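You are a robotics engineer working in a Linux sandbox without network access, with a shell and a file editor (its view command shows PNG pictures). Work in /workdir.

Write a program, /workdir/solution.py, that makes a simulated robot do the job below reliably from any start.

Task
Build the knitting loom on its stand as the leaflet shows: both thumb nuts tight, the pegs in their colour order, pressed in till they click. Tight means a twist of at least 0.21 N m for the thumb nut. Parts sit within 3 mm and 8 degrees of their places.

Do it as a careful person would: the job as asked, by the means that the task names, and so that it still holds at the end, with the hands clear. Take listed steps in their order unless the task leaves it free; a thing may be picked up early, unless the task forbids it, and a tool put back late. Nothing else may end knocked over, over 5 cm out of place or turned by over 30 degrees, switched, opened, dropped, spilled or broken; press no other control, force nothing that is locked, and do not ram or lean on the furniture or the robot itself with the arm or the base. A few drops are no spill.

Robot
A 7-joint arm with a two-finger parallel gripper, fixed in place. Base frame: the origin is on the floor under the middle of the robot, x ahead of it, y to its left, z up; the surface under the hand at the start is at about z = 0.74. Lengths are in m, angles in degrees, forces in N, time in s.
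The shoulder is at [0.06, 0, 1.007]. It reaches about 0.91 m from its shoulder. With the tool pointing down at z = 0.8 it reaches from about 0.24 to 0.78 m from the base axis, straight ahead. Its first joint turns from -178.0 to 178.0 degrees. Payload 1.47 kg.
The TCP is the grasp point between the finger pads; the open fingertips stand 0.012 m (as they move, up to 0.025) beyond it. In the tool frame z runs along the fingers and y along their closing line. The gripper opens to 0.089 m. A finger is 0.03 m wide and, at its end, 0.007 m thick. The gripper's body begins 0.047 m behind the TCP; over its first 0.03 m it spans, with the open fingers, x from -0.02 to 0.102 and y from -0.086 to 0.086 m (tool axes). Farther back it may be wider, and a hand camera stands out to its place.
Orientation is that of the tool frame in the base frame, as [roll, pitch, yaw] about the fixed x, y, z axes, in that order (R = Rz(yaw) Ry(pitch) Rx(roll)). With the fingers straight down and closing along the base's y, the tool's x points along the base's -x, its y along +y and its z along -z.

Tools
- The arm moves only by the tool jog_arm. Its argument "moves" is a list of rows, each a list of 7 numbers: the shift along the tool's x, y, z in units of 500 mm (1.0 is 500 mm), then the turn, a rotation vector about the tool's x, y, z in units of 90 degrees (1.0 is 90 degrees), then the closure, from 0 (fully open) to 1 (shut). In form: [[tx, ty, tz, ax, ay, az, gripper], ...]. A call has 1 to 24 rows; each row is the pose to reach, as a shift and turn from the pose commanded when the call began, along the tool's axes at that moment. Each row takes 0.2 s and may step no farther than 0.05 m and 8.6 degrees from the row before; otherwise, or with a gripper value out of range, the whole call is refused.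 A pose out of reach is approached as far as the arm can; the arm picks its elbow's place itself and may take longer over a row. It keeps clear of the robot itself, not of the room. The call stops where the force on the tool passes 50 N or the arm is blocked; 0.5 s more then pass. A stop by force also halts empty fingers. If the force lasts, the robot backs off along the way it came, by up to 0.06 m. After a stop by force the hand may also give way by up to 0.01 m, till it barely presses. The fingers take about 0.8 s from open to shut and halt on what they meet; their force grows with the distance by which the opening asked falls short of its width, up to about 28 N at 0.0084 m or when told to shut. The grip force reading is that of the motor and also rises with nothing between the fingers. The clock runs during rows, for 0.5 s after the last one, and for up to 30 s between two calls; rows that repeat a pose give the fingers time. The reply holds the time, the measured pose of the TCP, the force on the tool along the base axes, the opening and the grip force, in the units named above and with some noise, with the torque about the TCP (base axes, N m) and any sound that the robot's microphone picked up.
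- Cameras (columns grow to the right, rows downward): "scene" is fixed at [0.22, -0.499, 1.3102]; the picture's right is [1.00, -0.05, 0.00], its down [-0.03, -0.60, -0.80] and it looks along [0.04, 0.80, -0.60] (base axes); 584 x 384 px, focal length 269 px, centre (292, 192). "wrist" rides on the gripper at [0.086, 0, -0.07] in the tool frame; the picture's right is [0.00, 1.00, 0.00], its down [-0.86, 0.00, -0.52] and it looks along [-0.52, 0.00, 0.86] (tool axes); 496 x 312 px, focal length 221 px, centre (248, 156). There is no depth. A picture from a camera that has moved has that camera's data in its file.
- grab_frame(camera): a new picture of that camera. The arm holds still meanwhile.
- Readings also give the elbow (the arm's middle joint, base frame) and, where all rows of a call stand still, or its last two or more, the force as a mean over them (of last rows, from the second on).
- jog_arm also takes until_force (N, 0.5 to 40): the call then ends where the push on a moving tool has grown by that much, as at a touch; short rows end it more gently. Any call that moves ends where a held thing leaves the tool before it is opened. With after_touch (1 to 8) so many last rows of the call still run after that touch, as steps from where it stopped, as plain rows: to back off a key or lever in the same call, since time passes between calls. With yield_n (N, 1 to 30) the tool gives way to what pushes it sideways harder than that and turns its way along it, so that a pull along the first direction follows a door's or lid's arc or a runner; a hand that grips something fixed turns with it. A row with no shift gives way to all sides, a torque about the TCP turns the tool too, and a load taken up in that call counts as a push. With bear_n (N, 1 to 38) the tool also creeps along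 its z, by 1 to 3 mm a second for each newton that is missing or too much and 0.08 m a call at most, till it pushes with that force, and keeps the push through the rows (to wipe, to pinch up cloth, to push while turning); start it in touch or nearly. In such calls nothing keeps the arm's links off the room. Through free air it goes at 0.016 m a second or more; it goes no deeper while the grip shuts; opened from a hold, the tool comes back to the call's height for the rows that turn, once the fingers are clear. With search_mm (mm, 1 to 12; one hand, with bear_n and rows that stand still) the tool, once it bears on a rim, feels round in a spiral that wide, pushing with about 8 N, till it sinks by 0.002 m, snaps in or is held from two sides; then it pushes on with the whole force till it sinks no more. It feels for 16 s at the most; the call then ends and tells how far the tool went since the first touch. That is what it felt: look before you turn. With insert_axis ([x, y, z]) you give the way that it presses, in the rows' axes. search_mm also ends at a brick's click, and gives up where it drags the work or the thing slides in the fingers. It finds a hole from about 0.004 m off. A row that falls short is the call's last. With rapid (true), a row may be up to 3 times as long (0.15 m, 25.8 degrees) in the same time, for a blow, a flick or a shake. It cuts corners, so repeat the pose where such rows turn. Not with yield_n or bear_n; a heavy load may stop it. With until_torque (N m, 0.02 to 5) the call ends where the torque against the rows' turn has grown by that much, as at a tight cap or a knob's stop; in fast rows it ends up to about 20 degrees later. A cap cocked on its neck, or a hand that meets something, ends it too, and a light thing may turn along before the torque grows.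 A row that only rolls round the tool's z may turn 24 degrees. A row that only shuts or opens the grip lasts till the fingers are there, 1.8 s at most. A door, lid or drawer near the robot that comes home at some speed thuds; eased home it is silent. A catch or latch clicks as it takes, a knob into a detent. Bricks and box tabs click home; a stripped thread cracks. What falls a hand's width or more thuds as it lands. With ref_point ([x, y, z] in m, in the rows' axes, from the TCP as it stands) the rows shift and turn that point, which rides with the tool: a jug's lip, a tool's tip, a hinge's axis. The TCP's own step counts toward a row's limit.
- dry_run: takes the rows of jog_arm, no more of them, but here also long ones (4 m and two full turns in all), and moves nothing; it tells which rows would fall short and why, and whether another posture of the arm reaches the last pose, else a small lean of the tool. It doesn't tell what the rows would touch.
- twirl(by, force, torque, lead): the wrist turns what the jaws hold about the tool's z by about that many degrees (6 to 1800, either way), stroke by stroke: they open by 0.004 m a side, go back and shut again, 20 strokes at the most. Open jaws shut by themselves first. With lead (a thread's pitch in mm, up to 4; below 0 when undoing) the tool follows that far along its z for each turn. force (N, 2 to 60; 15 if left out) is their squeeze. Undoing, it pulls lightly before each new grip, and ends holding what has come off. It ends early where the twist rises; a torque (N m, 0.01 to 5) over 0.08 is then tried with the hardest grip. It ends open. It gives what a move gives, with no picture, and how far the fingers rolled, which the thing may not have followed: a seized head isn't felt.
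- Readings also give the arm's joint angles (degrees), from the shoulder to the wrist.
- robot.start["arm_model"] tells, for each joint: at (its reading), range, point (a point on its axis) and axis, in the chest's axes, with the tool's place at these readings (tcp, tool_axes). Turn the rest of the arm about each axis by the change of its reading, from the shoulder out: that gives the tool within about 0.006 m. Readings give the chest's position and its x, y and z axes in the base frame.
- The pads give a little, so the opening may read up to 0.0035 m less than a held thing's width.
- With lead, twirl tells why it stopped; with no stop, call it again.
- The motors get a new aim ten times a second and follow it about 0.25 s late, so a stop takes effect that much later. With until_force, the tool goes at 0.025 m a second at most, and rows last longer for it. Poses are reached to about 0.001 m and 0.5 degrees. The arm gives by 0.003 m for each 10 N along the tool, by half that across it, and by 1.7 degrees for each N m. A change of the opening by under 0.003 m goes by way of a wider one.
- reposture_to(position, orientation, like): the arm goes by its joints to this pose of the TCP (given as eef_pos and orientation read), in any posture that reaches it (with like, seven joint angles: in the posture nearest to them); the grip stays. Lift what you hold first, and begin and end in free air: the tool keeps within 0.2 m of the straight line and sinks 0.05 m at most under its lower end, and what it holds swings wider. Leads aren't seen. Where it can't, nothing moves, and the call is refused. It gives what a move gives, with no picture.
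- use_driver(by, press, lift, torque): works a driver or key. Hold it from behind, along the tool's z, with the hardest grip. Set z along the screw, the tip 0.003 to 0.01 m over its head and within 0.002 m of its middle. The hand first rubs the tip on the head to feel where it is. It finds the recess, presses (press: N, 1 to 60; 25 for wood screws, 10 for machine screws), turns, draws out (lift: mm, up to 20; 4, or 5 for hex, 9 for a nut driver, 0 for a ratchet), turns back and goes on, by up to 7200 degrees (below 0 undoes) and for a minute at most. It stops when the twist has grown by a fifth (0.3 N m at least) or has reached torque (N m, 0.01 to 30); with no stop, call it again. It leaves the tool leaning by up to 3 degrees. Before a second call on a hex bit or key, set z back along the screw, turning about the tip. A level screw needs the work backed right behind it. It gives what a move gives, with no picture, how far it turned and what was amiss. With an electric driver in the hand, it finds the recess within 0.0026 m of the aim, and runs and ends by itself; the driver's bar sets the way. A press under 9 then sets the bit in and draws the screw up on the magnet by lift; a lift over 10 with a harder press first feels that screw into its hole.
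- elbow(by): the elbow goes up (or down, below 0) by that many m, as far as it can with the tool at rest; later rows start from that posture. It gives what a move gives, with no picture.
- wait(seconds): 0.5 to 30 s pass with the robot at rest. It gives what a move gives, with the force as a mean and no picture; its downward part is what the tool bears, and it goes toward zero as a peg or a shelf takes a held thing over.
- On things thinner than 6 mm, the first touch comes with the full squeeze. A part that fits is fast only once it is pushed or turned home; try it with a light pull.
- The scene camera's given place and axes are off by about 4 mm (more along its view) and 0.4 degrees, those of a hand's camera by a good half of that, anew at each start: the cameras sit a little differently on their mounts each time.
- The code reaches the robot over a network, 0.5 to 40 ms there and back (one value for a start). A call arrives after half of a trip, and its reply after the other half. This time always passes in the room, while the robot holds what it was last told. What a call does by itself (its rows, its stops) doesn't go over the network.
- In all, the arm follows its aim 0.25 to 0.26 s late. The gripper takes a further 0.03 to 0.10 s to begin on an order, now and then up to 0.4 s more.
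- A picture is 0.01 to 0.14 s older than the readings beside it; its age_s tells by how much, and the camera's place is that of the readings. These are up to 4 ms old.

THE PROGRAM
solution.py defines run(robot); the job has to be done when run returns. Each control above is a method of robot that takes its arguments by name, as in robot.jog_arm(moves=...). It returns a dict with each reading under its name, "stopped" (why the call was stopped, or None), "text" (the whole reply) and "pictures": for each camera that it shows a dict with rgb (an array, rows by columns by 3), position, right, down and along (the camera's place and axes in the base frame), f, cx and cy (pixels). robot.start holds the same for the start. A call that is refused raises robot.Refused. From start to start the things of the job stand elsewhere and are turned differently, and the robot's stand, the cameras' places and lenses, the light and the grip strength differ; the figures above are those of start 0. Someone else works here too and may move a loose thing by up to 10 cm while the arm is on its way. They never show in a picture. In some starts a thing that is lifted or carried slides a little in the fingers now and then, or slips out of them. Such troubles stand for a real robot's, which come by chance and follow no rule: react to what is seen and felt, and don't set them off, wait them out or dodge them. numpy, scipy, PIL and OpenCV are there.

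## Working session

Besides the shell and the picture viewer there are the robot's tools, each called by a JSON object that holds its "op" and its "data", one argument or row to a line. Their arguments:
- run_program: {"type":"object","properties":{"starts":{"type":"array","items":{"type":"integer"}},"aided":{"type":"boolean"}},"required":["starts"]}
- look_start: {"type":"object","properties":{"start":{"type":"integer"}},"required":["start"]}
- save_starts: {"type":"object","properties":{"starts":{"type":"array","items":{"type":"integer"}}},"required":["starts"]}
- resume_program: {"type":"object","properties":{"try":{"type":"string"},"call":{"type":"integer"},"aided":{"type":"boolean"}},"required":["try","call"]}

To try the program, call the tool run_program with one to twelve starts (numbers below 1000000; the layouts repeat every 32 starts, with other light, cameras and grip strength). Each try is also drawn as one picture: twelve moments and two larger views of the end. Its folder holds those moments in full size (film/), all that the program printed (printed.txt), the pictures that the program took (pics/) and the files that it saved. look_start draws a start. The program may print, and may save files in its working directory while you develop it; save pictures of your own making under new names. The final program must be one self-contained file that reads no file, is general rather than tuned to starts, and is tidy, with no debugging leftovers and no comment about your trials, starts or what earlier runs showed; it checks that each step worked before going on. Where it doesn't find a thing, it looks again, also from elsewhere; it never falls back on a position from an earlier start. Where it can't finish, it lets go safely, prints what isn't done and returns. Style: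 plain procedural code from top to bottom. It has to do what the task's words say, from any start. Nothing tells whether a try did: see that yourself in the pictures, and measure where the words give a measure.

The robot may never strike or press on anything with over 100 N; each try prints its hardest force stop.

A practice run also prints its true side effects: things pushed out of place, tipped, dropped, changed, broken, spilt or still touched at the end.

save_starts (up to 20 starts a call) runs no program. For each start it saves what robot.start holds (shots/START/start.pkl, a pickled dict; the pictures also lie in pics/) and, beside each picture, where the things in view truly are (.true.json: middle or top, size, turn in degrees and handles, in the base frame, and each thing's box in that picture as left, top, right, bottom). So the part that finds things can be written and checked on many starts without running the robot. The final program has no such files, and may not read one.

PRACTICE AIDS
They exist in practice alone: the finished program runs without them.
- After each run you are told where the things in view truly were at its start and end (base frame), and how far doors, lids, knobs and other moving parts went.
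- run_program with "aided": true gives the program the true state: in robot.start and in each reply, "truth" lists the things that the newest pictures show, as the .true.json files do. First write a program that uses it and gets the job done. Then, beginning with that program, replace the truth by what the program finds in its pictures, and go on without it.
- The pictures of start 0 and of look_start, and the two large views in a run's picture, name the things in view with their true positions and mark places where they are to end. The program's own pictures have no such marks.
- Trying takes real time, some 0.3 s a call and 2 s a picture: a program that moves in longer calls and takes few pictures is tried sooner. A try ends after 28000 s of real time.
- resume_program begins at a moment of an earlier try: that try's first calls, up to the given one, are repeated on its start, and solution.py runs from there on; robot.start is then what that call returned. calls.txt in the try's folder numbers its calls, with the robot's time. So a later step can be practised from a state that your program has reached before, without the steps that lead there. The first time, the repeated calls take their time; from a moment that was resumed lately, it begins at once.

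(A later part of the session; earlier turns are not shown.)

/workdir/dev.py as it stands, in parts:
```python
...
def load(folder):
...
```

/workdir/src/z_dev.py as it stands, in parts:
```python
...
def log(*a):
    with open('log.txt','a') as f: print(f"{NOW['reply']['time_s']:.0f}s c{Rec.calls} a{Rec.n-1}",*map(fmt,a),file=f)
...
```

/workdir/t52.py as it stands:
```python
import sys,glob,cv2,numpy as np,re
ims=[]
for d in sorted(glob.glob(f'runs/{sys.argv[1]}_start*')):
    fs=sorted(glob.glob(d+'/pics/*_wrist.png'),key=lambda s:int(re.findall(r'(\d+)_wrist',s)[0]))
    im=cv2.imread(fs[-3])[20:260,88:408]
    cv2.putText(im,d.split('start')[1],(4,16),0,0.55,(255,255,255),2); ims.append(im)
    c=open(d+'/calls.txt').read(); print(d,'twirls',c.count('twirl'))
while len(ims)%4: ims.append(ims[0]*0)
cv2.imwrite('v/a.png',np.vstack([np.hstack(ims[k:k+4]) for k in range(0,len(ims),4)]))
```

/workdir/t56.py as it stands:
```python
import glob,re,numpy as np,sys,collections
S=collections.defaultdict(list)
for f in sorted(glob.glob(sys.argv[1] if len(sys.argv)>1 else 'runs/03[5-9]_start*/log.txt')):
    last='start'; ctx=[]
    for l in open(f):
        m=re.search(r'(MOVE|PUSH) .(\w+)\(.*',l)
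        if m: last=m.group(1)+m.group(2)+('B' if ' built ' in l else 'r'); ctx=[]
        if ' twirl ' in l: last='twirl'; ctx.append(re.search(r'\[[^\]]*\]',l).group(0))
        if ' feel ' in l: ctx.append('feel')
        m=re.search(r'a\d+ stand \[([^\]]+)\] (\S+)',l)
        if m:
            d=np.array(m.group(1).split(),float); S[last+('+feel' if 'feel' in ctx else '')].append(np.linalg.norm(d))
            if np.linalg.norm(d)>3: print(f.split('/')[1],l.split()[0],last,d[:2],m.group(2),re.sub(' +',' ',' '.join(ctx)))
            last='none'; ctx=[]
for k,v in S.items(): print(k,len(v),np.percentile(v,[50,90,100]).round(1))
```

```bash
cd /workdir; python3 t56.py 'runs/046_start*/log.txt' | head -40; grep -h -B1 -A1 "  feel" runs/046_start*/log.txt | grep -v "w 1[0-5]\." | grep -v "^--" | cut -c1-230 | head -50; python3 t52.py 046
```

```text
046_start2032 155s MOVEpegr [-2.99 -0.39] -1.09 
start 5 [0.3 0.3 0.3]
MOVEsleeveB 17 [0.2 0.9 1.4]
MOVEringB+feel 5 [0.2 0.5 0.6]
MOVEnutB 18 [0.2 0.9 0.9]
twirl 24 [0.4 0.7 1.9]
MOVEnutB+feel 7 [0.4 0.8 0.9]
MOVEpegB 20 [0.3 0.6 1.3]
MOVEpegr 5 [0.3 2.  3. ]
MOVEringB 8 [0.1 0.3 0.3]
MOVEpegB+feel 3 [0.5 0.6 0.6]
MOVEsleeveB+feel 7 [0.6 0.9 0.9]
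MOVEnutr 15 [0.5 0.7 0.8]
none 2 [0.1 0.2 0.2]
PUSHpegr 3 [0.4 0.5 0.6]
179s c128 a29   lower [ 0.5 -0.4 13.9] d=14.4 F [-0.3, -0.1, 1.6] M [0.05, 0.01, -0.01] w 30.8 stopped in row 5: the force on the tool changed by as much as was asked; the commanded pose now lies on the row's line, as far along as
181s c129 a29   feel [-0.1 -0.2  8.1] d=8.0 F [-0.7, -0.4, -1.7] M [-0.03, 0.04, 0.0] w 30.8
184s c131 a29   lower [ 0.4 -0.1  0.4] d=0.4 F [-0.3, -0.3, 0.8] M [0.03, 0.05, 0.01] w 30.8 stopped in row 7: the force on the tool changed by as much as was asked; the commanded pose now lies on the row's line, as far along as t
419s c199 a40   down [ 0.1  0.3 -3.5] d=0.5 F [0.2, -0.7, 0.3] M [0.0, -0.03, -0.01] w 27.4 stopped in row 8: the force on the tool changed by as much as was asked; the commanded pose now lies on the row's line, as far along as th
421s c200 a40   feel [ 0.1  0.1 -9.3] d=6.3 F [0.4, -0.7, -0.5] M [0.02, 0.03, -0.05] w 27.4
423s c201 a40   lower [-0.1 -0.4  8.2] d=0.9 F [1.1, 0.1, -1.4] M [-0.04, 0.01, -0.02] w 27.4 stopped in row 6: the force on the tool changed by as much as was asked; the commanded pose now lies on the row's line, as far along as 
498s c269 a53   down [-0.2 -0.5 -3.9] d=0.9 F [0.3, 0.3, 0.3] M [-0.04, 0.01, 0.02] w 25.6 stopped in row 8: the force on the tool changed by as much as was asked; the commanded pose now lies on the row's line, as far along as the
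500s c270 a53   feel [ 0.2 -0.7 -7.5] d=4.5 F [-1.3, -0.5, -1.2] M [0.01, 0.03, 0.0] w 25.6 stopped in row 7: the force on the tool changed by as much as was asked; the commanded pose now lies on the row's line, as far along as th
503s c272 a53   feel [  0.6  -0.5 -13.8] d=10.8 F [-5.5, -1.4, 5.8] M [0.0, 0.12, -0.01] w 25.6
504s c273 a53   lower [ 0.7 -0.5  7.7] d=0.4 F [-0.6, -0.9, 0.2] M [0.0, 0.05, -0.05] w 25.6 stopped in row 4: the force on the tool changed by as much as was asked; the commanded pose now lies on the row's line, as far along as t
102s c78 a21   down [-0.2 -0.4 -4. ] d=1.0 F [0.3, -0.6, 0.1] M [-0.03, 0.02, -0.03] w 18.9 stopped in row 9: the force on the tool changed by as much as was asked; the commanded pose now lies on the row's line, as far along as th
104s c79 a21   feel [ 0.1 -0.3 -8.8] d=5.7 F [-0.7, 0.0, -0.5] M [-0.02, 0.03, 0.0] w 18.9
106s c81 a21   lower [-0.1  0.  69.5] d=69.6 F [0.1, 0.1, 1.0] M [-0.01, 0.05, -0.02] w 18.9 stopped in row 4: the force on the tool changed by as much as was asked; the commanded pose now lies on the row's line, as far along as t
110s c83 a21   feel [ 0.1 -0.1 58. ] d=58.0 F [0.0, 0.0, 0.6] M [0.0, 0.01, 0.0] w 18.9
114s c85 a21   lower [-0.2  0.4  0.6] d=0.7 F [-1.1, -0.4, 1.0] M [0.01, -0.02, 0.0] w 18.9 stopped in row 6: the force on the tool changed by as much as was asked; the commanded pose now lies on the row's line, as far along as th
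168s c133 a28   down [ 0.2  1.6 -3.3] d=0.3 F [0.7, 0.0, 1.0] M [-0.02, 0.02, 0.01] w 18.9 stopped in row 8: the force on the tool changed by as much as was asked; the commanded pose now lies on the row's line, as far along as the
183s c136 a28   feel [  2.8  -0.6 -88.1] d=85.0 F [0.1, -0.8, -0.2] M [-0.01, 0.0, 0.02] w 18.9 the tool went since the first touch: [0.003, -0.0023, -0.0848]
185s c137 a28   lower [ 2.4 -0.3  0. ] d=0.1 F [0.2, -0.9, 0.2] M [-0.04, -0.01, -0.01] w 18.9 stopped in row 6: the force on the tool changed by as much as was asked; the commanded pose now lies on the row's line, as far along as
220s c166 a32   lower [ 0.3  0.2 13.8] d=13.8 F [-0.2, -0.3, -0.6] M [-0.02, 0.02, -0.03] w 30.6 stopped in row 3: the force on the tool changed by as much as was asked; the commanded pose now lies on the row's line, as far along 
228s c169 a32   feel [-0.2 -0.6 -1.7] d=-2.5 F [0.1, -0.5, 0.5] M [0.0, -0.03, -0.03] w 30.6 the tool went since the first touch: [-0.0001, -0.0006, -0.0145] stopped in row 3: it sank and bears again, or is held from two sides; th
229s c170 a32   lower [-0.1 -0.6 -1.8] d=-2.6 F [-0.6, 0.5, 2.0] M [0.01, -0.14, 0.0] w 30.6
301s c192 a38   down [ 0.3 -0.8 -3.2] d=0.2 F [-0.6, -1.2, 1.4] M [-0.01, 0.01, -0.01] w 18.8 stopped in row 9: the force on the tool changed by as much as was asked; the commanded pose now lies on the row's line, as far along as 
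315s c195 a38   feel [ -1.9  -0.9 -87.4] d=84.6 F [0.5, -0.3, 0.4] M [0.02, -0.02, 0.02] w 18.8 the tool went since the first touch: [-0.0026, -0.001, -0.0841]
316s c196 a38   lower [-1.9 -1.   0.7] d=0.5 F [0.2, 0.5, 0.7] M [0.0, -0.01, -0.01] w 18.8 stopped in row 5: the force on the tool changed by as much as was asked; the commanded pose now lies on the row's line, as far along as th
348s c221 a42   down [ 0.  -0.4 -4.2] d=1.3 F [0.3, 0.5, 0.2] M [-0.01, -0.01, -0.01] w 19.1 stopped in row 8: the force on the tool changed by as much as was asked; the commanded pose now lies on the row's line, as far along as t
350s c222 a42   feel [ 0.1 -0.6 -6.4] d=3.4 F [-1.2, -0.6, 0.0] M [0.0, 0.05, 0.02] w 19.1 stopped in row 6: the force on the tool changed by as much as was asked; the commanded pose now lies on the row's line, as far along as the
352s c223 a42   feel [  0.   -0.8 -11.6] d=8.6 F [-0.3, 0.4, 0.0] M [0.01, 0.02, 0.02] w 19.1
356s c225 a42   lower [ 0.1 -0.7 63.8] d=63.8 F [-0.8, 0.6, -0.6] M [0.02, 0.02, 0.02] w 19.1 stopped in row 9: the force on the tool changed by as much as was asked; the commanded pose now lies on the row's line, as far along as 
358s c226 a42   feel [ 0.3 -0.7 57.8] d=57.8 F [-0.5, 0.0, -1.4] M [0.02, -0.02, 0.01] w 19.1
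362s c228 a42   lower [0.  0.1 0.6] d=0.6 F [-0.4, 0.9, 0.3] M [0.03, -0.02, -0.01] w 19.1 stopped in row 6: the force on the tool changed by as much as was asked; the commanded pose now lies on the row's line, as far along as the
396s c257 a46   lower [-0.3  0.1 14.1] d=14.2 F [0.0, -0.2, 0.0] M [-0.02, -0.05, 0.0] w 30.4 stopped in row 4: the force on the tool changed by as much as was asked; the commanded pose now lies on the row's line, as far along as 
404s c260 a46   feel [ 0.1 -0.6  0.8] d=-0.4 F [-0.5, -0.4, 0.3] M [-0.01, -0.1, 0.0] w 30.4 the tool went since the first touch: [0.0004, -0.0009, -0.0127] stopped in row 3: it sank and bears again, or is held from two sides; the
405s c261 a46   lower [ 0.2 -0.6  0.5] d=-0.4 F [-0.1, -0.3, 3.0] M [0.08, -0.06, 0.03] w 30.4
434s c284 a50   down [ 0.4  0.3 -3.7] d=0.7 F [-0.1, -0.9, 0.0] M [-0.02, 0.0, 0.0] w 25.5 stopped in row 6: the force on the tool changed by as much as was asked; the commanded pose now lies on the row's line, as far along as the
438s c286 a50   feel [ -0.    0.1 -12. ] d=9.0 F [0.9, -0.2, -0.1] M [-0.01, -0.01, 0.0] w 25.5
439s c287 a50   lower [ 0.1 -0.4  7.7] d=0.4 F [-0.8, 0.0, 0.5] M [0.0, -0.03, 0.03] w 25.5 stopped in row 4: the force on the tool changed by as much as was asked; the commanded pose now lies on the row's line, as far along as th
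642s c331 a57   down [ 0.3  0.2 -3.1] d=0.1 F [0.8, 0.7, 0.9] M [0.0, -0.03, 0.02] w 27.8 stopped in row 9: the force on the tool changed by as much as was asked; the commanded pose now lies on the row's line, as far along as the 
649s c334 a57   feel [ -1.1  -2.  -13.7] d=10.7 F [0.2, 0.7, -0.1] M [0.0, -0.02, 0.01] w 27.3 the tool went since the first touch: [-0.0014, -0.0023, -0.0107] stopped in row 3: it sank and bears again, or is held from two sides; 
650s c335 a57   lower [-1.1 -2.   7.8] d=0.5 F [1.5, 1.2, 0.2] M [0.0, 0.02, 0.06] w 27.3 stopped in row 4: the force on the tool changed by as much as was asked; the commanded pose now lies on the row's line, as far along as the 
138s c103 a25   down [-0.2 -0.2 -5.7] d=2.6 F [0.3, 0.5, 0.1] M [-0.02, -0.01, -0.02] w 19.0 stopped in row 11: the force on the tool changed by as much as was asked; the commanded pose now lies on the row's line, as far along as 
140s c104 a25   feel [ -0.4  -0.  -10.8] d=7.8 F [-0.7, -1.4, 0.8] M [-0.08, 0.05, -0.05] w 19.0
145s c106 a25   lower [-1.3 -0.3 -1.2] d=-1.1 F [-0.6, -1.3, 0.5] M [0.05, -0.01, -0.02] w 19.0 stopped in row 6: the force on the tool changed by as much as was asked; the commanded pose now lies on the row's line, as far along a
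180s c135 a29   lower [ 0.2  0.3 13.3] d=13.4 F [-0.3, -0.1, 0.6] M [-0.1, -0.03, -0.04] w 30.4 stopped in row 4: the force on the tool changed by as much as was asked; the commanded pose now lies on the row's line, as far along a
182s c136 a29   feel [-0.   0.2  8.3] d=8.5 F [-0.2, 0.0, -0.5] M [-0.11, -0.19, 0.01] w 30.4
184s c138 a29   lower [ 0.2 -0.2  6.2] d=6.7 F [0.3, 0.0, 0.4] M [0.04, -0.05, -0.06] w 30.4 stopped in row 5: the force on the tool changed by as much as was asked; the commanded pose now lies on the row's line, as far along as t
733s c448 a86   down [ 0.1  0.4 -4.9] d=1.9 F [0.5, -0.2, -0.6] M [-0.01, -0.02, 0.0] w 25.5 stopped in row 8: the force on the tool changed by as much as was asked; the commanded pose now lies on the row's line, as far along as t
735s c449 a86   feel [ 0.4  0.1 -9.4] d=6.4 F [-0.8, -1.5, 0.2] M [-0.04, -0.01, -0.03] w 25.5
737s c450 a86   lower [-0.2 -0.2  8. ] d=0.7 F [0.1, -0.1, -0.1] M [0.01, 0.0, -0.01] w 25.5 stopped in row 6: the force on the tool changed by as much as was asked; the commanded pose now lies on the row's line, as far along as t
157s c114 a27   down [ 0.9  0.7 -3.5] d=0.5 F [0.7, 0.3, 0.7] M [0.02, 0.03, -0.01] w 20.1 stopped in row 9: the force on the tool changed by as much as was asked; the commanded pose now lies on the row's line, as far along as the
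159s c115 a27   feel [  0.5   0.7 -10. ] d=7.0 F [-0.2, -0.1, 1.0] M [0.0, 0.01, 0.03] w 20.1
runs/046_start2024 twirls 6
runs/046_start2025 twirls 6
runs/046_start2026 twirls 6
runs/046_start2027 twirls 6
runs/046_start2028 twirls 6
runs/046_start2029 twirls 6
runs/046_start2030 twirls 6
runs/046_start2031 twirls 6
runs/046_start2032 twirls 6
runs/046_start2033 twirls 6
runs/046_start2034 twirls 6
runs/046_start2035 twirls 6
```

View /workdir/v/a.png

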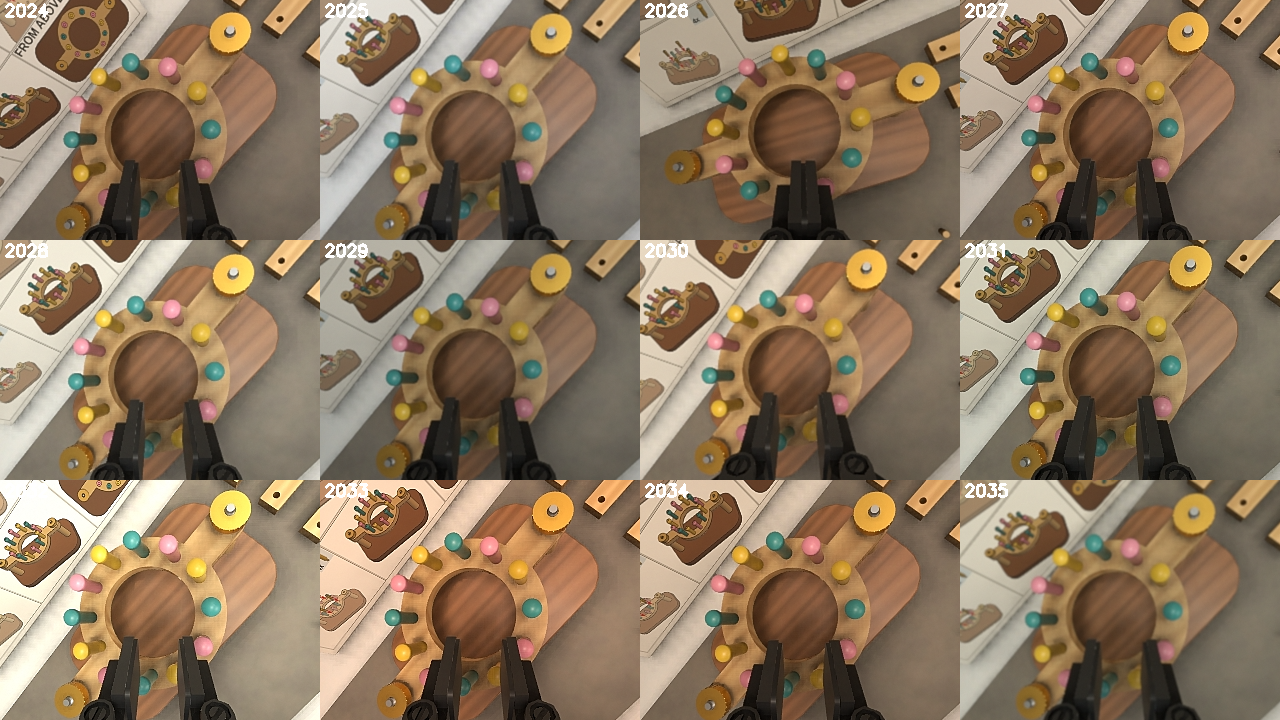

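```bash
cd /workdir && python3 final.py | grep -v shadows; grep -n -E "#dev|pickle|open\(|truth|log\(|\bst\(|time\.|import os" solution.py; wc -l solution.py; python3 -c "import solution"; cp solution.py old/solution_final_b.py; md5sum solution.py
```

```text
2203 lines
532:    tints, usual = -np.diff(np.log(seen + 4)), np.median(-np.diff(np.log(view["rgb"] + 4)), (0, 1))
726:    return -np.diff(np.log(rgb + 6))
2203 solution.py
3c941c22fa742e469930b01dc9816774  solution.py
```

{"op": "run_program", "data": {
  "starts": [2036,2037,2038,2039,2040,2041,2042,2043,2044,2045,2046,2047],
  "aided": false
}}

```text
start 2036: the program ran to its end; ended at 1244 s after 686 calls; force stops 0; side effects: none; picture: runs/047_start2036/film.png
truly, at the start (base frame, m): loom ring middle [0.262, 0.59, 0.756], turned -59.0 degrees; wooden sleeve middle [0.226, 0.354, 0.776], turned -27.0 degrees; wooden sleeve middle [0.339, 0.353, 0.776], turned -25.0 degrees; thumb nut middle [0.411, 0.276, 0.756], turned -124.0 degrees; thumb nut middle [0.32, 0.194, 0.747], turned 24.0 degrees; pink loom peg middle [0.544, 0.07, 0.755], turned 70.0 degrees; teal loom peg middle [0.66, 0.189, 0.755], turned -125.0 degrees; pink loom peg middle [0.351, 0.274, 0.755], turned -68.0 degrees; teal loom peg middle [0.762, 0.215, 0.763], turned 42.0 degrees; yellow loom peg middle [0.487, 0.137, 0.755], turned -100.0 degrees; pink loom peg middle [0.616, 0.38, 0.763], turned 96.0 degrees; teal loom peg middle [0.596, 0.176, 0.755], turned 49.0 degrees; yellow loom peg middle [0.678, 0.162, 0.763], turned 130.0 degrees; pink loom peg middle [0.581, 0.03, 0.763], turned 168.0 degrees; teal loom peg middle [0.506, 0.047, 0.763], turned -89.0 degrees; yellow loom peg middle [0.445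, 0.218, 0.755], turned -164.0 degrees
truly, at the end (base frame, m): loom ring middle [0.452, 0.388, 0.829], turned -45.0 degrees; wooden sleeve middle [0.378, 0.461, 0.794], turned -7.0 degrees; thumb nut middle [0.526, 0.313, 0.843], turned 0.0 degrees; thumb nut middle [0.377, 0.461, 0.843], turned 13.0 degrees; pink loom peg middle [0.479, 0.436, 0.849], turned 135.0 degrees; teal loom peg middle [0.452, 0.333, 0.848], turned 61.0 degrees; yellow loom peg middle [0.424, 0.436, 0.848], turned -17.0 degrees; pink loom peg middle [0.5, 0.361, 0.848], turned 136.0 degrees; teal loom peg middle [0.452, 0.443, 0.848], turned 57.0 degrees; yellow loom peg middle [0.405, 0.361, 0.849], turned 137.0 degrees; pink loom peg middle [0.404, 0.415, 0.849], turned 156.0 degrees; teal loom peg middle [0.507, 0.388, 0.848], turned -69.0 degrees; yellow loom peg middle [0.48, 0.341, 0.848], turned 143.0 degrees; pink loom peg middle [0.425, 0.34, 0.848], turned -147.0 degrees; teal loom peg middle [0.397, 0.388, 0.849], turned -30.0 degrees; yellow loom peg middle [0.5, 0.416, 0.848], turned 29.0 degrees
Mishap: the nut isn't in the grip
The loom is built.

start 2037: the program ran to its end; ended at 1373 s after 766 calls; force stops 0; side effects: none; picture: runs/047_start2037/film.png
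truly, at the start (base frame, m): loom ring middle [0.242, 0.522, 0.756], turned -126.0 degrees; wooden sleeve middle [0.304, 0.243, 0.767], turned 167.0 degrees; wooden sleeve middle [0.609, -0.036, 0.767], turned -162.0 degrees; thumb nut middle [0.281, 0.292, 0.756], turned 45.0 degrees; thumb nut middle [0.48, 0.118, 0.756], turned -67.0 degrees; pink loom peg middle [0.769, 0.217, 0.763], turned -78.0 degrees; teal loom peg middle [0.53, 0.064, 0.755], turned 130.0 degrees; yellow loom peg middle [0.645, 0.014, 0.763], turned -42.0 degrees; pink loom peg middle [0.389, 0.288, 0.755], turned -179.0 degrees; teal loom peg middle [0.786, 0.18, 0.763], turned -141.0 degrees; yellow loom peg middle [0.57, 0.202, 0.755], turned 102.0 degrees; pink loom peg middle [0.675, 0.049, 0.763], turned 6.0 degrees; teal loom peg middle [0.503, 0.047, 0.763], turned -60.0 degrees; yellow loom peg middle [0.753, 0.271, 0.763], turned -49.0 degrees; pink loom peg middle [0.666, 0.185, 0.755], turned -140.0 degrees; teal loom peg middle [0.627, 0.361, 0.763], turned -85.0 degrees
truly, at the end (base frame, m): loom ring middle [0.488, 0.353, 0.829], turned 135.0 degrees; wooden sleeve middle [0.413, 0.427, 0.794], turned 156.0 degrees; thumb nut middle [0.414, 0.427, 0.843], turned 21.0 degrees; thumb nut middle [0.562, 0.279, 0.843], turned -78.0 degrees; pink loom peg middle [0.515, 0.401, 0.848], turned -48.0 degrees; teal loom peg middle [0.488, 0.298, 0.848], turned -118.0 degrees; yellow loom peg middle [0.515, 0.306, 0.848], turned -12.0 degrees; pink loom peg middle [0.46, 0.306, 0.848], turned -59.0 degrees; teal loom peg middle [0.487, 0.408, 0.848], turned -126.0 degrees; yellow loom peg middle [0.535, 0.381, 0.848], turned -173.0 degrees; pink loom peg middle [0.44,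 0.381, 0.848], turned 50.0 degrees; teal loom peg middle [0.433, 0.353, 0.848], turned -1.0 degrees; yellow loom peg middle [0.441, 0.326, 0.849], turned -34.0 degrees; pink loom peg middle [0.536, 0.326, 0.849], turned -123.0 degrees; teal loom peg middle [0.543, 0.353, 0.848], turned -100.0 degrees; yellow loom peg middle [0.46, 0.401, 0.848], turned 111.0 degrees
The loom is built.

start 2038: the program ran to its end; ended at 1488 s after 825 calls; force stops 0; side effects: none; picture: runs/047_start2038/film.png
truly, at the start (base frame, m): loom ring middle [0.324, 0.451, 0.756], turned 43.0 degrees; wooden sleeve middle [0.282, 0.258, 0.767], turned -170.0 degrees; wooden sleeve middle [0.482, 0.205, 0.776], turned 65.0 degrees; thumb nut middle [0.35, 0.269, 0.756], turned 43.0 degrees; thumb nut middle [0.597, -0.021, 0.756], turned -81.0 degrees; pink loom peg middle [0.798, 0.221, 0.763], turned -152.0 degrees; teal loom peg middle [0.41, 0.136, 0.75], turned 144.0 degrees; yellow loom peg middle [0.468, 0.075, 0.746], turned 48.0 degrees; pink loom peg middle [0.709, 0.041, 0.763], turned -66.0 degrees; teal loom peg middle [0.691, 0.164, 0.755], turned -139.0 degrees; yellow loom peg middle [0.787, 0.078, 0.763], turned 115.0 degrees; pink loom peg middle [0.638, 0.354, 0.763], turned 42.0 degrees; teal loom peg middle [0.798, 0.123, 0.763], turned 123.0 degrees; yellow loom peg middle [0.56, -0.041, 0.763], turned 131.0 degrees; pink loom peg middle [0.753, 0.018, 0.763], turned 116.0 degrees; teal loom peg middle [0.536, 0.016, 0.763], turned -86.0 degrees
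truly, at the end (base frame, m): loom ring middle [0.523, 0.318, 0.829], turned -45.0 degrees; wooden sleeve middle [0.597, 0.243, 0.794], turned -173.0 degrees; wooden sleeve middle [0.449, 0.393, 0.794], turned 68.0 degrees; thumb nut middle [0.449, 0.393, 0.843], turned -48.0 degrees; thumb nut middle [0.597, 0.244, 0.843], turned -63.0 degrees; pink loom peg middle [0.551, 0.365, 0.848], turned -119.0 degrees; teal loom peg middle [0.523, 0.263, 0.848], turned -76.0 degrees; yellow loom peg middle [0.476, 0.29, 0.848], turned -35.0 degrees; pink loom peg middle [0.571, 0.29, 0.849], turned -37.0 degrees; teal loom peg middle [0.578, 0.318, 0.849], turned 17.0 degrees; yellow loom peg middle [0.496, 0.365, 0.849], turned 144.0 degrees; pink loom peg middle [0.476, 0.345, 0.849], turned 101.0 degrees; teal loom peg middle [0.523, 0.373, 0.849], turned 154.0 degrees; yellow loom peg middle [0.551, 0.27, 0.848], turned 161.0 degrees; pink loom peg middle [0.496, 0.27, 0.849], turned 146.0 degrees; teal loom peg middle [0.468, 0.318, 0.848], turned -10.0 degrees
Mishap: the peg doesn't click in
Mishap: there is no way to grip a teal peg
Mishap: the peg doesn't take hold in its hole
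The loom is built.

start 2039: the program ran to its end; ended at 1255 s after 698 calls; force stops 0; side effects: none; picture: runs/047_start2039/film.png
truly, at the start (base frame, m): loom ring middle [0.257, 0.626, 0.756], turned -58.0 degrees; wooden sleeve middle [0.297, 0.313, 0.767], turned 104.0 degrees; wooden sleeve middle [0.5, 0.111, 0.767], turned 18.0 degrees; thumb nut middle [0.282, 0.363, 0.756], turned 167.0 degrees; thumb nut middle [0.342, 0.258, 0.747], turned 47.0 degrees; pink loom peg middle [0.602, 0.088, 0.763], turned 150.0 degrees; teal loom peg middle [0.715, 0.356, 0.763], turned 132.0 degrees; yellow loom peg middle [0.364, 0.382, 0.755], turned 127.0 degrees; pink loom peg middle [0.746, 0.226, 0.763], turned 86.0 degrees; teal loom peg middle [0.403, 0.318, 0.755], turned -145.0 degrees; yellow loom peg middle [0.47, 0.147, 0.763], turned -158.0 degrees; pink loom peg middle [0.796, 0.254, 0.746], turned 160.0 degrees; teal loom peg middle [0.439, 0.207, 0.755], turned -173.0 degrees; yellow loom peg middle [0.409, 0.221, 0.763], turned -70.0 degrees; pink loom peg middle [0.476, 0.28, 0.755], turned 17.0 degrees; teal loom peg middle [0.608, 0.47, 0.763], turned 125.0 degrees
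truly, at the end (base frame, m): loom ring middle [0.488, 0.423, 0.829], turned -45.0 degrees; wooden sleeve middle [0.413, 0.497, 0.794], turned 128.0 degrees; thumb nut middle [0.413, 0.497, 0.843], turned 147.0 degrees; thumb nut middle [0.562, 0.349, 0.843], turned 6.0 degrees; pink loom peg middle [0.462, 0.375, 0.848], turned 178.0 degrees; teal loom peg middle [0.433, 0.423, 0.848], turned 147.0 degrees; yellow loom peg middle [0.441, 0.395, 0.848], turned 136.0 degrees; pink loom peg middle [0.516, 0.471, 0.849], turned 118.0 degrees; teal loom peg middle [0.489, 0.368, 0.848], turned -90.0 degrees; yellow loom peg middle [0.461, 0.47, 0.848], turned -151.0 degrees; pink loom peg middle [0.441, 0.45, 0.848], turned 123.0 degrees; teal loom peg middle [0.488, 0.478, 0.848], turned 45.0 degrees; yellow loom peg middle [0.516, 0.375, 0.848], turned -70.0 degrees; pink loom peg middle [0.536, 0.395, 0.848], turned 31.0 degrees; teal loom peg middle [0.544, 0.423, 0.849], turned -178.0 degrees; yellow loom peg middle [0.536, 0.451, 0.848], turned 67.0 degrees
The loom is built.

start 2040: the program ran to its end; ended at 1157 s after 621 calls; force stops 0; side effects: none; picture: runs/047_start2040/film.png
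truly, at the start (base frame, m): loom ring middle [0.245, 0.574, 0.756], turned 138.0 degrees; wooden sleeve middle [0.248, 0.293, 0.767], turned -71.0 degrees; wooden sleeve middle [0.516, 0.057, 0.776], turned 49.0 degrees; thumb nut middle [0.298, 0.224, 0.747], turned 69.0 degrees; thumb nut middle [0.326, 0.289, 0.756], turned -15.0 degrees; pink loom peg middle [0.379, 0.185, 0.763], turned 55.0 degrees; teal loom peg middle [0.585, 0.304, 0.755], turned -69.0 degrees; yellow loom peg middle [0.586, 0.201, 0.762], turned 16.0 degrees; pink loom peg middle [0.402, 0.273, 0.755], turned 29.0 degrees; teal loom peg middle [0.72, 0.23, 0.755], turned -158.0 degrees; yellow loom peg middle [0.612, 0.056, 0.763], turned 79.0 degrees; pink loom peg middle [0.424, 0.095, 0.763], turned -65.0 degrees; teal loom peg middle [0.767, 0.201, 0.763], turned 131.0 degrees; yellow loom peg middle [0.564, 0.035, 0.763], turned 123.0 degrees; pink loom peg middle [0.725, 0.303, 0.763], turned -18.0 degrees; teal loom peg middle [0.658, 0.139, 0.763], turned -92.0 degrees
truly, at the end (base frame, m): loom ring middle [0.452, 0.387, 0.829], turned 135.0 degrees; wooden sleeve middle [0.377, 0.462, 0.794], turned -69.0 degrees; wooden sleeve middle [0.526, 0.314, 0.794], turned 79.0 degrees; thumb nut middle [0.526, 0.313, 0.843], turned 27.0 degrees; thumb nut middle [0.378, 0.462, 0.843], turned -56.0 degrees; pink loom peg middle [0.405, 0.415, 0.849], turned 76.0 degrees; teal loom peg middle [0.507, 0.387, 0.848], turned 29.0 degrees; yellow loom peg middle [0.5, 0.415, 0.848], turned 98.0 degrees; pink loom peg middle [0.5, 0.36, 0.848], turned 0.0 degrees; teal loom peg middle [0.452, 0.332, 0.848], turned -120.0 degrees; yellow loom peg middle [0.425, 0.435, 0.848], turned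 108.0 degrees; pink loom peg middle [0.425, 0.34, 0.849], turned -5.0 degrees; teal loom peg middle [0.452, 0.443, 0.849], turned 147.0 degrees; yellow loom peg middle [0.48, 0.34, 0.849], turned 154.0 degrees; pink loom peg middle [0.48, 0.435, 0.849], turned -4.0 degrees; teal loom peg middle [0.397, 0.388, 0.849], turned -31.0 degrees
The loom is built.

start 2041: the program ran to its end; ended at 1213 s after 642 calls; force stops 0; side effects: none; picture: runs/047_start2041/film.png
truly, at the start (base frame, m): loom ring middle [0.605, 0.373, 0.756], turned -87.0 degrees; wooden sleeve middle [0.415, -0.025, 0.749], turned 90.0 degrees; wooden sleeve middle [0.591, -0.238, 0.749], turned 173.0 degrees; thumb nut middle [0.44, 0.229, 0.753], turned 97.0 degrees; thumb nut middle [0.473, -0.166, 0.756], turned -1.0 degrees; pink loom peg middle [0.463, 0.009, 0.755], turned -157.0 degrees; yellow loom peg middle [0.425, -0.165, 0.763], turned 58.0 degrees; pink loom peg middle [0.438, 0.048, 0.763], turned -13.0 degrees; teal loom peg middle [0.472, -0.105, 0.755], turned -83.0 degrees; yellow loom peg middle [0.773, -0.172, 0.763], turned -87.0 degrees; pink loom peg middle [0.557, -0.262, 0.763], turned 86.0 degrees; teal loom peg middle [0.681, -0.24, 0.763], turned -47.0 degrees; yellow loom peg middle [0.534, -0.027, 0.755], turned 180.0 degrees; pink loom peg middle [0.75, -0.002, 0.763], turned 81.0 degrees; teal loom peg middle [0.423, 0.124, 0.763], turned -112.0 degrees; yellow loom peg middle [0.624, -0.04, 0.763], turned -168.0 degrees
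truly, at the end (base frame, m): loom ring middle [0.645, 0.106, 0.829], turned -91.0 degrees; wooden sleeve middle [0.643, 0.002, 0.794], turned 21.0 degrees; wooden sleeve middle [0.646, 0.211, 0.794], turned 83.0 degrees; thumb nut middle [0.646, 0.212, 0.843], turned -169.0 degrees; thumb nut middle [0.644, 0.002, 0.843], turned -4.0 degrees; pink loom peg middle [0.591, 0.093, 0.848], turned -136.0 degrees; teal loom peg middle [0.684, 0.144, 0.848], turned 178.0 degrees; yellow loom peg middle [0.63, 0.053, 0.849], turned 72.0 degrees; pink loom peg middle [0.698, 0.12, 0.849], turned 34.0 degrees; teal loom peg middle [0.605, 0.068, 0.848], turned -165.0 degrees; yellow loom peg middle [0.66, 0.159, 0.849], turned -89.0 degrees; pink loom peg middle [0.631, 0.159, 0.85], turned 132.0 degrees; teal loom peg middle [0.607, 0.146, 0.849], turned -1.0 degrees; yellow loom peg middle [0.698, 0.091, 0.848], turned 163.0 degrees; pink loom peg middle [0.658, 0.053, 0.848], turned 36.0 degrees; teal loom peg middle [0.683, 0.067, 0.849], turned -98.0 degrees
The loom is built.

start 2042: the program ran to its end; ended at 1239 s after 658 calls; force stops 0; side effects: none; picture: runs/047_start2042/film.png
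truly, at the start (base frame, m): loom ring middle [0.218, 0.557, 0.756], turned 43.0 degrees; wooden sleeve middle [0.31, 0.211, 0.767], turned -158.0 degrees; wooden sleeve middle [0.35, 0.298, 0.776], turned -131.0 degrees; thumb nut middle [0.243, 0.348, 0.756], turned -14.0 degrees; thumb nut middle [0.142, 0.411, 0.748], turned 152.0 degrees; pink loom peg middle [0.229, 0.28, 0.763], turned 26.0 degrees; teal loom peg middle [0.536, 0.071, 0.746], turned -71.0 degrees; yellow loom peg middle [0.513, 0.184, 0.755], turned -129.0 degrees; pink loom peg middle [0.735, 0.24, 0.763], turned -6.0 degrees; teal loom peg middle [0.426, 0.155, 0.754], turned -15.0 degrees; yellow loom peg middle [0.482, 0.503, 0.763], turned 122.0 degrees; pink loom peg middle [0.52, 0.481, 0.763], turned -35.0 degrees; teal loom peg middle [0.387, 0.148, 0.763], turned 177.0 degrees; yellow loom peg middle [0.411, 0.207, 0.755], turned 161.0 degrees; pink loom peg middle [0.68, 0.313, 0.763], turned -51.0 degrees; teal loom peg middle [0.638, 0.378, 0.746], turned 66.0 degrees
truly, at the end (base frame, m): loom ring middle [0.415, 0.422, 0.829], turned -45.0 degrees; wooden sleeve middle [0.34, 0.496, 0.794], turned -116.0 degrees; thumb nut middle [0.341, 0.496, 0.843], turned -32.0 degrees; thumb nut middle [0.49, 0.349, 0.843], turned 135.0 degrees; pink loom peg middle [0.443, 0.47, 0.849], turned 13.0 degrees; teal loom peg middle [0.416, 0.367, 0.848], turned -44.0 degrees; yellow loom peg middle [0.463, 0.45, 0.848], turned -59.0 degrees; pink loom peg middle [0.368, 0.449, 0.848], turned 38.0 degrees; teal loom peg middle [0.415, 0.477, 0.848], turned 134.0 degrees; yellow loom peg middle [0.368, 0.395, 0.848], turned -133.0 degrees; pink loom peg middle [0.388, 0.374, 0.849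], turned 24.0 degrees; teal loom peg middle [0.36, 0.422, 0.849], turned -137.0 degrees; yellow loom peg middle [0.388, 0.47, 0.848], turned 44.0 degrees; pink loom peg middle [0.463, 0.395, 0.848], turned -36.0 degrees; teal loom peg middle [0.47, 0.422, 0.848], turned -89.0 degrees; yellow loom peg middle [0.444, 0.375, 0.849], turned -14.0 degrees
Mishap: the peg doesn't take hold in its hole
The loom is built.

start 2043: the program ran to its end; ended at 1431 s after 793 calls; force stops 0; side effects: none; picture: runs/047_start2043/film.png
truly, at the start (base frame, m): loom ring middle [0.345, 0.51, 0.756], turned 82.0 degrees; wooden sleeve middle [0.478, 0.235, 0.776], turned 56.0 degrees; wooden sleeve middle [0.488, 0.11, 0.749], turned -46.0 degrees; thumb nut middle [0.561, 0.083, 0.756], turned -23.0 degrees; thumb nut middle [0.399, 0.217, 0.747], turned -58.0 degrees; pink loom peg middle [0.587, 0.166, 0.755], turned 43.0 degrees; teal loom peg middle [0.677, -0.029, 0.754], turned -46.0 degrees; yellow loom peg middle [0.791, 0.227, 0.755], turned 47.0 degrees; pink loom peg middle [0.48, 0.156, 0.753], turned -52.0 degrees; teal loom peg middle [0.623, -0.032, 0.746], turned -114.0 degrees; yellow loom peg middle [0.438, 0.17, 0.763], turned 133.0 degrees; pink loom peg middle [0.639, 0.13, 0.755], turned 15.0 degrees; teal loom peg middle [0.834, 0.04, 0.763], turned 14.0 degrees; yellow loom peg middle [0.543, 0.145, 0.755], turned 129.0 degrees; pink loom peg middle [0.901, 0.187, 0.746], turned -150.0 degrees; teal loom peg middle [0.699, 0.163, 0.755], turned 43.0 degrees
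truly, at the end (base frame, m): loom ring middle [0.594, 0.318, 0.829], turned -45.0 degrees; wooden sleeve middle [0.519, 0.392, 0.794], turned 68.0 degrees; thumb nut middle [0.519, 0.393, 0.843], turned -2.0 degrees; thumb nut middle [0.667, 0.244, 0.843], turned -123.0 degrees; pink loom peg middle [0.566, 0.271, 0.848], turned 4.0 degrees; teal loom peg middle [0.594, 0.373, 0.849], turned 120.0 degrees; yellow loom peg middle [0.642, 0.346, 0.848], turned -154.0 degrees; pink loom peg middle [0.621, 0.366, 0.848], turned 112.0 degrees; teal loom peg middle [0.594, 0.263, 0.849], turned -58.0 degrees; yellow loom peg middle [0.622, 0.271, 0.849], turned 133.0 degrees; pink loom peg middle [0.546, 0.346, 0.848], turned -90.0 degrees; teal loom peg middle [0.539, 0.318, 0.849], turned 44.0 degrees; yellow loom peg middle [0.546, 0.291, 0.848], turned 119.0 degrees; pink loom peg middle [0.642, 0.291, 0.849], turned -114.0 degrees; teal loom peg middle [0.649, 0.318, 0.848], turned -62.0 degrees; yellow loom peg middle [0.567, 0.366, 0.848], turned 29.0 degrees
Mishap: the nut isn't in the grip
Mishap: the nut isn't in the grip
Mishap: a part is no longer where it was
The loom is built.

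start 2044: the program ran to its end; ended at 1172 s after 601 calls; force stops 0; side effects: none; picture: runs/047_start2044/film.png
truly, at the start (base frame, m): loom ring middle [0.202, 0.51, 0.756], turned -83.0 degrees; wooden sleeve middle [0.459, 0.226, 0.776], turned 50.0 degrees; wooden sleeve middle [0.605, -0.048, 0.767], turned -50.0 degrees; thumb nut middle [0.264, 0.332, 0.756], turned 174.0 degrees; thumb nut middle [0.418, 0.122, 0.747], turned -127.0 degrees; pink loom peg middle [0.299, 0.213, 0.763], turned -154.0 degrees; teal loom peg middle [0.367, 0.318, 0.755], turned 170.0 degrees; yellow loom peg middle [0.795, 0.206, 0.763], turned 102.0 degrees; pink loom peg middle [0.703, 0.112, 0.763], turned 53.0 degrees; teal loom peg middle [0.666, 0.192, 0.755], turned 40.0 degrees; yellow loom peg middle [0.782, 0.256, 0.763], turned 95.0 degrees; pink loom peg middle [0.481, 0.116, 0.755], turned -144.0 degrees; teal loom peg middle [0.488, 0.035, 0.763], turned 82.0 degrees; yellow loom peg middle [0.718, 0.224, 0.755], turned -151.0 degrees; pink loom peg middle [0.692, 0.047, 0.763], turned -78.0 degrees; teal loom peg middle [0.692, 0.093, 0.746], turned 167.0 degrees
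truly, at the end (base frame, m): loom ring middle [0.489, 0.353, 0.829], turned 135.0 degrees; wooden sleeve middle [0.413, 0.427, 0.794], turned -6.0 degrees; thumb nut middle [0.562, 0.279, 0.843], turned 115.0 degrees; thumb nut middle [0.414, 0.427, 0.843], turned -153.0 degrees; pink loom peg middle [0.517, 0.4, 0.848], turned -156.0 degrees; teal loom peg middle [0.544, 0.353, 0.848], turned 16.0 degrees; yellow loom peg middle [0.517, 0.305, 0.849], turned 117.0 degrees; pink loom peg middle [0.537, 0.325, 0.849], turned 67.0 degrees; teal loom peg middle [0.489, 0.408, 0.848], turned -17.0 degrees; yellow loom peg middle [0.462, 0.401, 0.848], turned -39.0 degrees; pink loom peg middle [0.461, 0.305, 0.848], turned -60.0 degrees; teal loom peg middle [0.434, 0.353, 0.848], turned 157.0 degrees; yellow loom peg middle [0.536, 0.38, 0.848], turned -6.0 degrees; pink loom peg middle [0.441, 0.38, 0.848], turned -33.0 degrees; teal loom peg middle [0.489, 0.298, 0.848], turned 105.0 degrees; yellow loom peg middle [0.442, 0.325, 0.849], turned -152.0 degrees
The loom is built.

start 2045: the program ran to its end; ended at 1286 s after 685 calls; force stops 0; side effects: none; picture: runs/047_start2045/film.png
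truly, at the start (base frame, m): loom ring middle [0.55, 0.46, 0.756], turned 169.0 degrees; wooden sleeve middle [0.416, -0.049, 0.776], turned -97.0 degrees; wooden sleeve middle [0.388, -0.198, 0.767], turned -94.0 degrees; thumb nut middle [0.408, 0.328, 0.756], turned -34.0 degrees; thumb nut middle [0.577, -0.162, 0.752], turned -131.0 degrees; pink loom peg middle [0.713, -0.13, 0.763], turned -123.0 degrees; teal loom peg middle [0.692, -0.037, 0.763], turned 115.0 degrees; yellow loom peg middle [0.396, 0.005, 0.763], turned 46.0 degrees; pink loom peg middle [0.63, -0.166, 0.752], turned 48.0 degrees; teal loom peg middle [0.413, 0.069, 0.755], turned -140.0 degrees; yellow loom peg middle [0.382, -0.153, 0.763], turned 155.0 degrees; pink loom peg middle [0.659, -0.129, 0.755], turned 154.0 degrees; teal loom peg middle [0.476, -0.004, 0.755], turned 70.0 degrees; yellow loom peg middle [0.686, -0.004, 0.754], turned 112.0 degrees; pink loom peg middle [0.442, -0.095, 0.755], turned 159.0 degrees; teal loom peg middle [0.704, -0.162, 0.763], turned 54.0 degrees
truly, at the end (base frame, m): loom ring middle [0.595, 0.155, 0.829], turned -89.0 degrees; wooden sleeve middle [0.594, 0.26, 0.794], turned -51.0 degrees; wooden sleeve middle [0.595, 0.05, 0.794], turned -67.0 degrees; thumb nut middle [0.596, 0.05, 0.843], turned -67.0 degrees; thumb nut middle [0.594, 0.26, 0.843], turned -17.0 degrees; pink loom peg middle [0.648, 0.17, 0.849], turned -17.0 degrees; teal loom peg middle [0.635, 0.116, 0.849], turned -171.0 degrees; yellow loom peg middle [0.542, 0.168, 0.848], turned 121.0 degrees; pink loom peg middle [0.542, 0.14, 0.848], turned 180.0 degrees; teal loom peg middle [0.557, 0.115, 0.848], turned -105.0 degrees; yellow loom peg middle [0.609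, 0.208, 0.848], turned 170.0 degrees; pink loom peg middle [0.58, 0.208, 0.848], turned 105.0 degrees; teal loom peg middle [0.634, 0.194, 0.848], turned 0.0 degrees; yellow loom peg middle [0.649, 0.141, 0.848], turned -42.0 degrees; pink loom peg middle [0.61, 0.102, 0.848], turned -61.0 degrees; teal loom peg middle [0.556, 0.193, 0.849], turned 100.0 degrees
The loom is built.

start 2046: the program ran to its end; ended at 1259 s after 698 calls; force stops 0; side effects: none; picture: runs/047_start2046/film.png
truly, at the start (base frame, m): loom ring middle [0.163, 0.596, 0.756], turned -8.0 degrees; wooden sleeve middle [0.164, 0.362, 0.767], turned -15.0 degrees; wooden sleeve middle [0.479, 0.103, 0.776], turned -127.0 degrees; thumb nut middle [0.535, 0.457, 0.747], turned 98.0 degrees; thumb nut middle [0.607, 0.387, 0.747], turned 153.0 degrees; pink loom peg middle [0.667, 0.346, 0.763], turned 125.0 degrees; teal loom peg middle [0.564, 0.205, 0.755], turned 56.0 degrees; yellow loom peg middle [0.576, 0.108, 0.763], turned -55.0 degrees; teal loom peg middle [0.432, 0.235, 0.755], turned 41.0 degrees; yellow loom peg middle [0.452, 0.132, 0.755], turned 78.0 degrees; pink loom peg middle [0.401, 0.215, 0.755], turned 41.0 degrees; yellow loom peg middle [0.636, 0.118, 0.763], turned 143.0 degrees; pink loom peg middle [0.686, 0.262, 0.754], turned 159.0 degrees; teal loom peg middle [0.627, 0.161, 0.763], turned 84.0 degrees; yellow loom peg middle [0.286, 0.296, 0.754], turned -87.0 degrees
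truly, at the end (base frame, m): loom ring middle [0.415, 0.424, 0.829], turned -44.0 degrees; wooden sleeve middle [0.341, 0.497, 0.794], turned -82.0 degrees; thumb nut middle [0.341, 0.497, 0.843], turned -92.0 degrees; thumb nut middle [0.49, 0.35, 0.843], turned -83.0 degrees; pink loom peg middle [0.463, 0.397, 0.848], turned 154.0 degrees; teal loom peg middle [0.415, 0.479, 0.848], turned -176.0 degrees; yellow loom peg middle [0.444, 0.377, 0.849], turned -42.0 degrees; pink loom peg middle [0.388, 0.376, 0.848], turned 146.0 degrees; teal loom peg middle [0.416, 0.369, 0.848], turned 31.0 degrees; yellow loom peg middle [0.368, 0.396, 0.848], turned 137.0 degrees; pink loom peg middle [0.368, 0.451, 0.848], turned -1.0 degrees; teal loom peg middle [0.471, 0.425, 0.848], turned 6.0 degrees; yellow loom peg middle [0.388, 0.472, 0.848], turned 158.0 degrees; pink loom peg middle [0.443, 0.472, 0.848], turned -120.0 degrees; teal loom peg middle [0.361, 0.424, 0.849], turned 145.0 degrees; yellow loom peg middle [0.463, 0.452, 0.848], turned 14.0 degrees
Mishap: a part is no longer where it was
The loom is built.

start 2047: the program ran to its end; ended at 1343 s after 735 calls; force stops 0; side effects: none; picture: runs/047_start2047/film.png
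truly, at the start (base frame, m): loom ring middle [0.266, 0.654, 0.755], turned 134.0 degrees; wooden sleeve middle [0.342, 0.398, 0.776], turned 149.0 degrees; wooden sleeve middle [0.353, 0.265, 0.767], turned -35.0 degrees; thumb nut middle [0.488, 0.17, 0.756], turned 121.0 degrees; thumb nut middle [0.605, 0.243, 0.756], turned 68.0 degrees; pink loom peg middle [0.613, 0.08, 0.763], turned -67.0 degrees; teal loom peg middle [0.614, 0.328, 0.755], turned -131.0 degrees; yellow loom peg middle [0.387, 0.187, 0.763], turned -109.0 degrees; teal loom peg middle [0.536, 0.153, 0.755], turned -93.0 degrees; yellow loom peg middle [0.565, 0.27, 0.755], turned 88.0 degrees; pink loom peg middle [0.458, 0.276, 0.755], turned -109.0 degrees; teal loom peg middle [0.585, 0.096, 0.754], turned 3.0 degrees; yellow loom peg middle [0.653, 0.372, 0.755], turned 6.0 degrees; pink loom peg middle [0.59, 0.299, 0.755], turned -48.0 degrees; teal loom peg middle [0.743, 0.224, 0.763], turned -71.0 degrees
truly, at the end (base frame, m): loom ring middle [0.487, 0.424, 0.829], turned 135.0 degrees; wooden sleeve middle [0.412, 0.497, 0.794], turned 149.0 degrees; thumb nut middle [0.561, 0.349, 0.843], turned 116.0 degrees; thumb nut middle [0.412, 0.497, 0.843], turned 72.0 degrees; pink loom peg middle [0.439, 0.451, 0.848], turned -36.0 degrees; teal loom peg middle [0.487, 0.369, 0.848], turned -105.0 degrees; yellow loom peg middle [0.515, 0.376, 0.849], turned -109.0 degrees; pink loom peg middle [0.514, 0.472, 0.849], turned 141.0 degrees; teal loom peg middle [0.542, 0.424, 0.848], turned 31.0 degrees; yellow loom peg middle [0.44, 0.396, 0.848], turned 43.0 degrees; pink loom peg middle [0.535, 0.396, 0.848], turned -132.0 degrees; teal loom peg middle [0.487, 0.479,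 0.848], turned 46.0 degrees; yellow loom peg middle [0.535, 0.451, 0.848], turned 14.0 degrees; pink loom peg middle [0.46, 0.376, 0.848], turned -48.0 degrees; teal loom peg middle [0.432, 0.424, 0.849], turned -26.0 degrees; yellow loom peg middle [0.459, 0.471, 0.848], turned -133.0 degrees
Mishap: the peg isn't in the grip
Mishap: a part is no longer where it was
The loom is built.
```

```bash
cd /workdir; cat runs/047_start2041/printed.txt | cut -c1-600; ls runs/047_start2041; cat > t60.py <<'EOF'
import glob,pickle,re,collections,os
import numpy as np
zs=collections.Counter()
for d in sorted(glob.glob('runs/03[0-9]_*')+glob.glob('runs/042_*')):
    fs=sorted(glob.glob(d+'/a*.pkl'),key=lambda f:int(re.findall(r'a(\d+)\.pkl',f)[0]))
    if not fs or not os.path.exists(d+'/printed.txt') or 'is built' not in open(d+'/printed.txt').read(): continue
    a=pickle.load(open(fs[-1],'rb'))
    if not a['truth']: continue
    T=a['truth']
    if isinstance(T,dict): T=sum((v if isinstance(v,list) else [v] for v in T.values()),[])
    L=open(d+'/log.txt').read()
    z=[t['middle'][2] for t in T if 'peg' in t['name'] and 'rack' not in t['name']]
    zs.update(z)
    if z and max(z)>=0.8494: print(d,sorted(z),'snaps',len([l for l in L.split('\n') if 'snap' in l or 'click' in l]))
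print(sorted(zs.items()))
EOF
python3 t60.py; python3 t52.py 047 >/dev/null
```

```text
The loom is built.
calls.txt
film
film.png
pics
printed.txt
solution.pyTraceback (most recent call last):
  File "/workdir/t60.py", line 12, in <module>
    z=[t['middle'][2] for t in T if 'peg' in t['name'] and 'rack' not in t['name']]
       ~^^^^^^^^^^
KeyError: 'middle'
```

View /workdir/v/a.png

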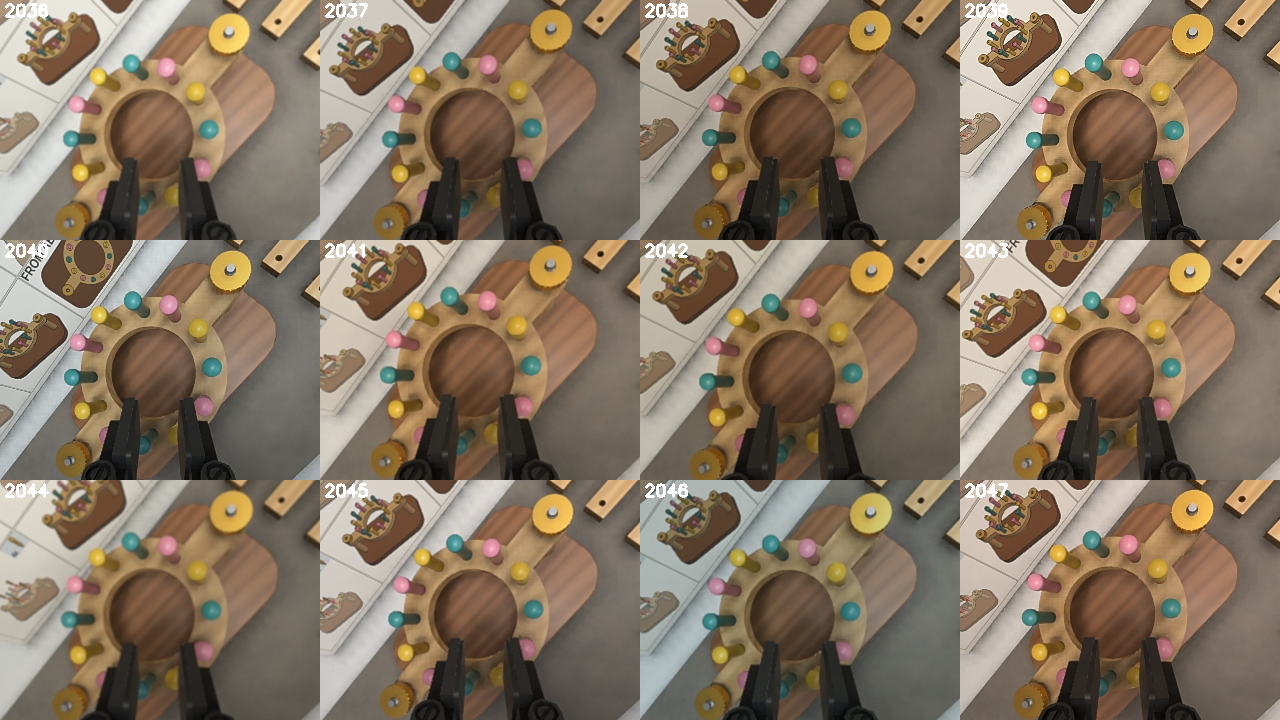

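```bash
cd /workdir && python3 - <<'EOF'
import pickle
a=pickle.load(open('runs/042_start2018/a93.pkl','rb'))
print([t for t in a['truth'] if 'peg' in t['name']][:1])
EOF
```

```text
[{'name': 'pink loom peg', 'centre': [0.521, 0.322, 0.849], 'size': [0.014, 0.014, 0.047], 'yaw': 120.0, 'tilt': 1, 'foot_top_z': [0.825, 0.872]}]
```

```bash
cd /workdir && sed -i "s/t\['middle'\]/t['centre']/" t60.py && python3 t60.py | cut -c1-300
```

```text
runs/035_start212 [0.848, 0.848, 0.848, 0.848, 0.848, 0.849, 0.849, 0.849, 0.849, 0.849, 0.85] snaps 12
runs/039_start330 [0.848, 0.848, 0.848, 0.848, 0.848, 0.848, 0.849, 0.849, 0.849, 0.849, 0.85] snaps 12
[(0.848, 323), (0.849, 258), (0.85, 2)]
```

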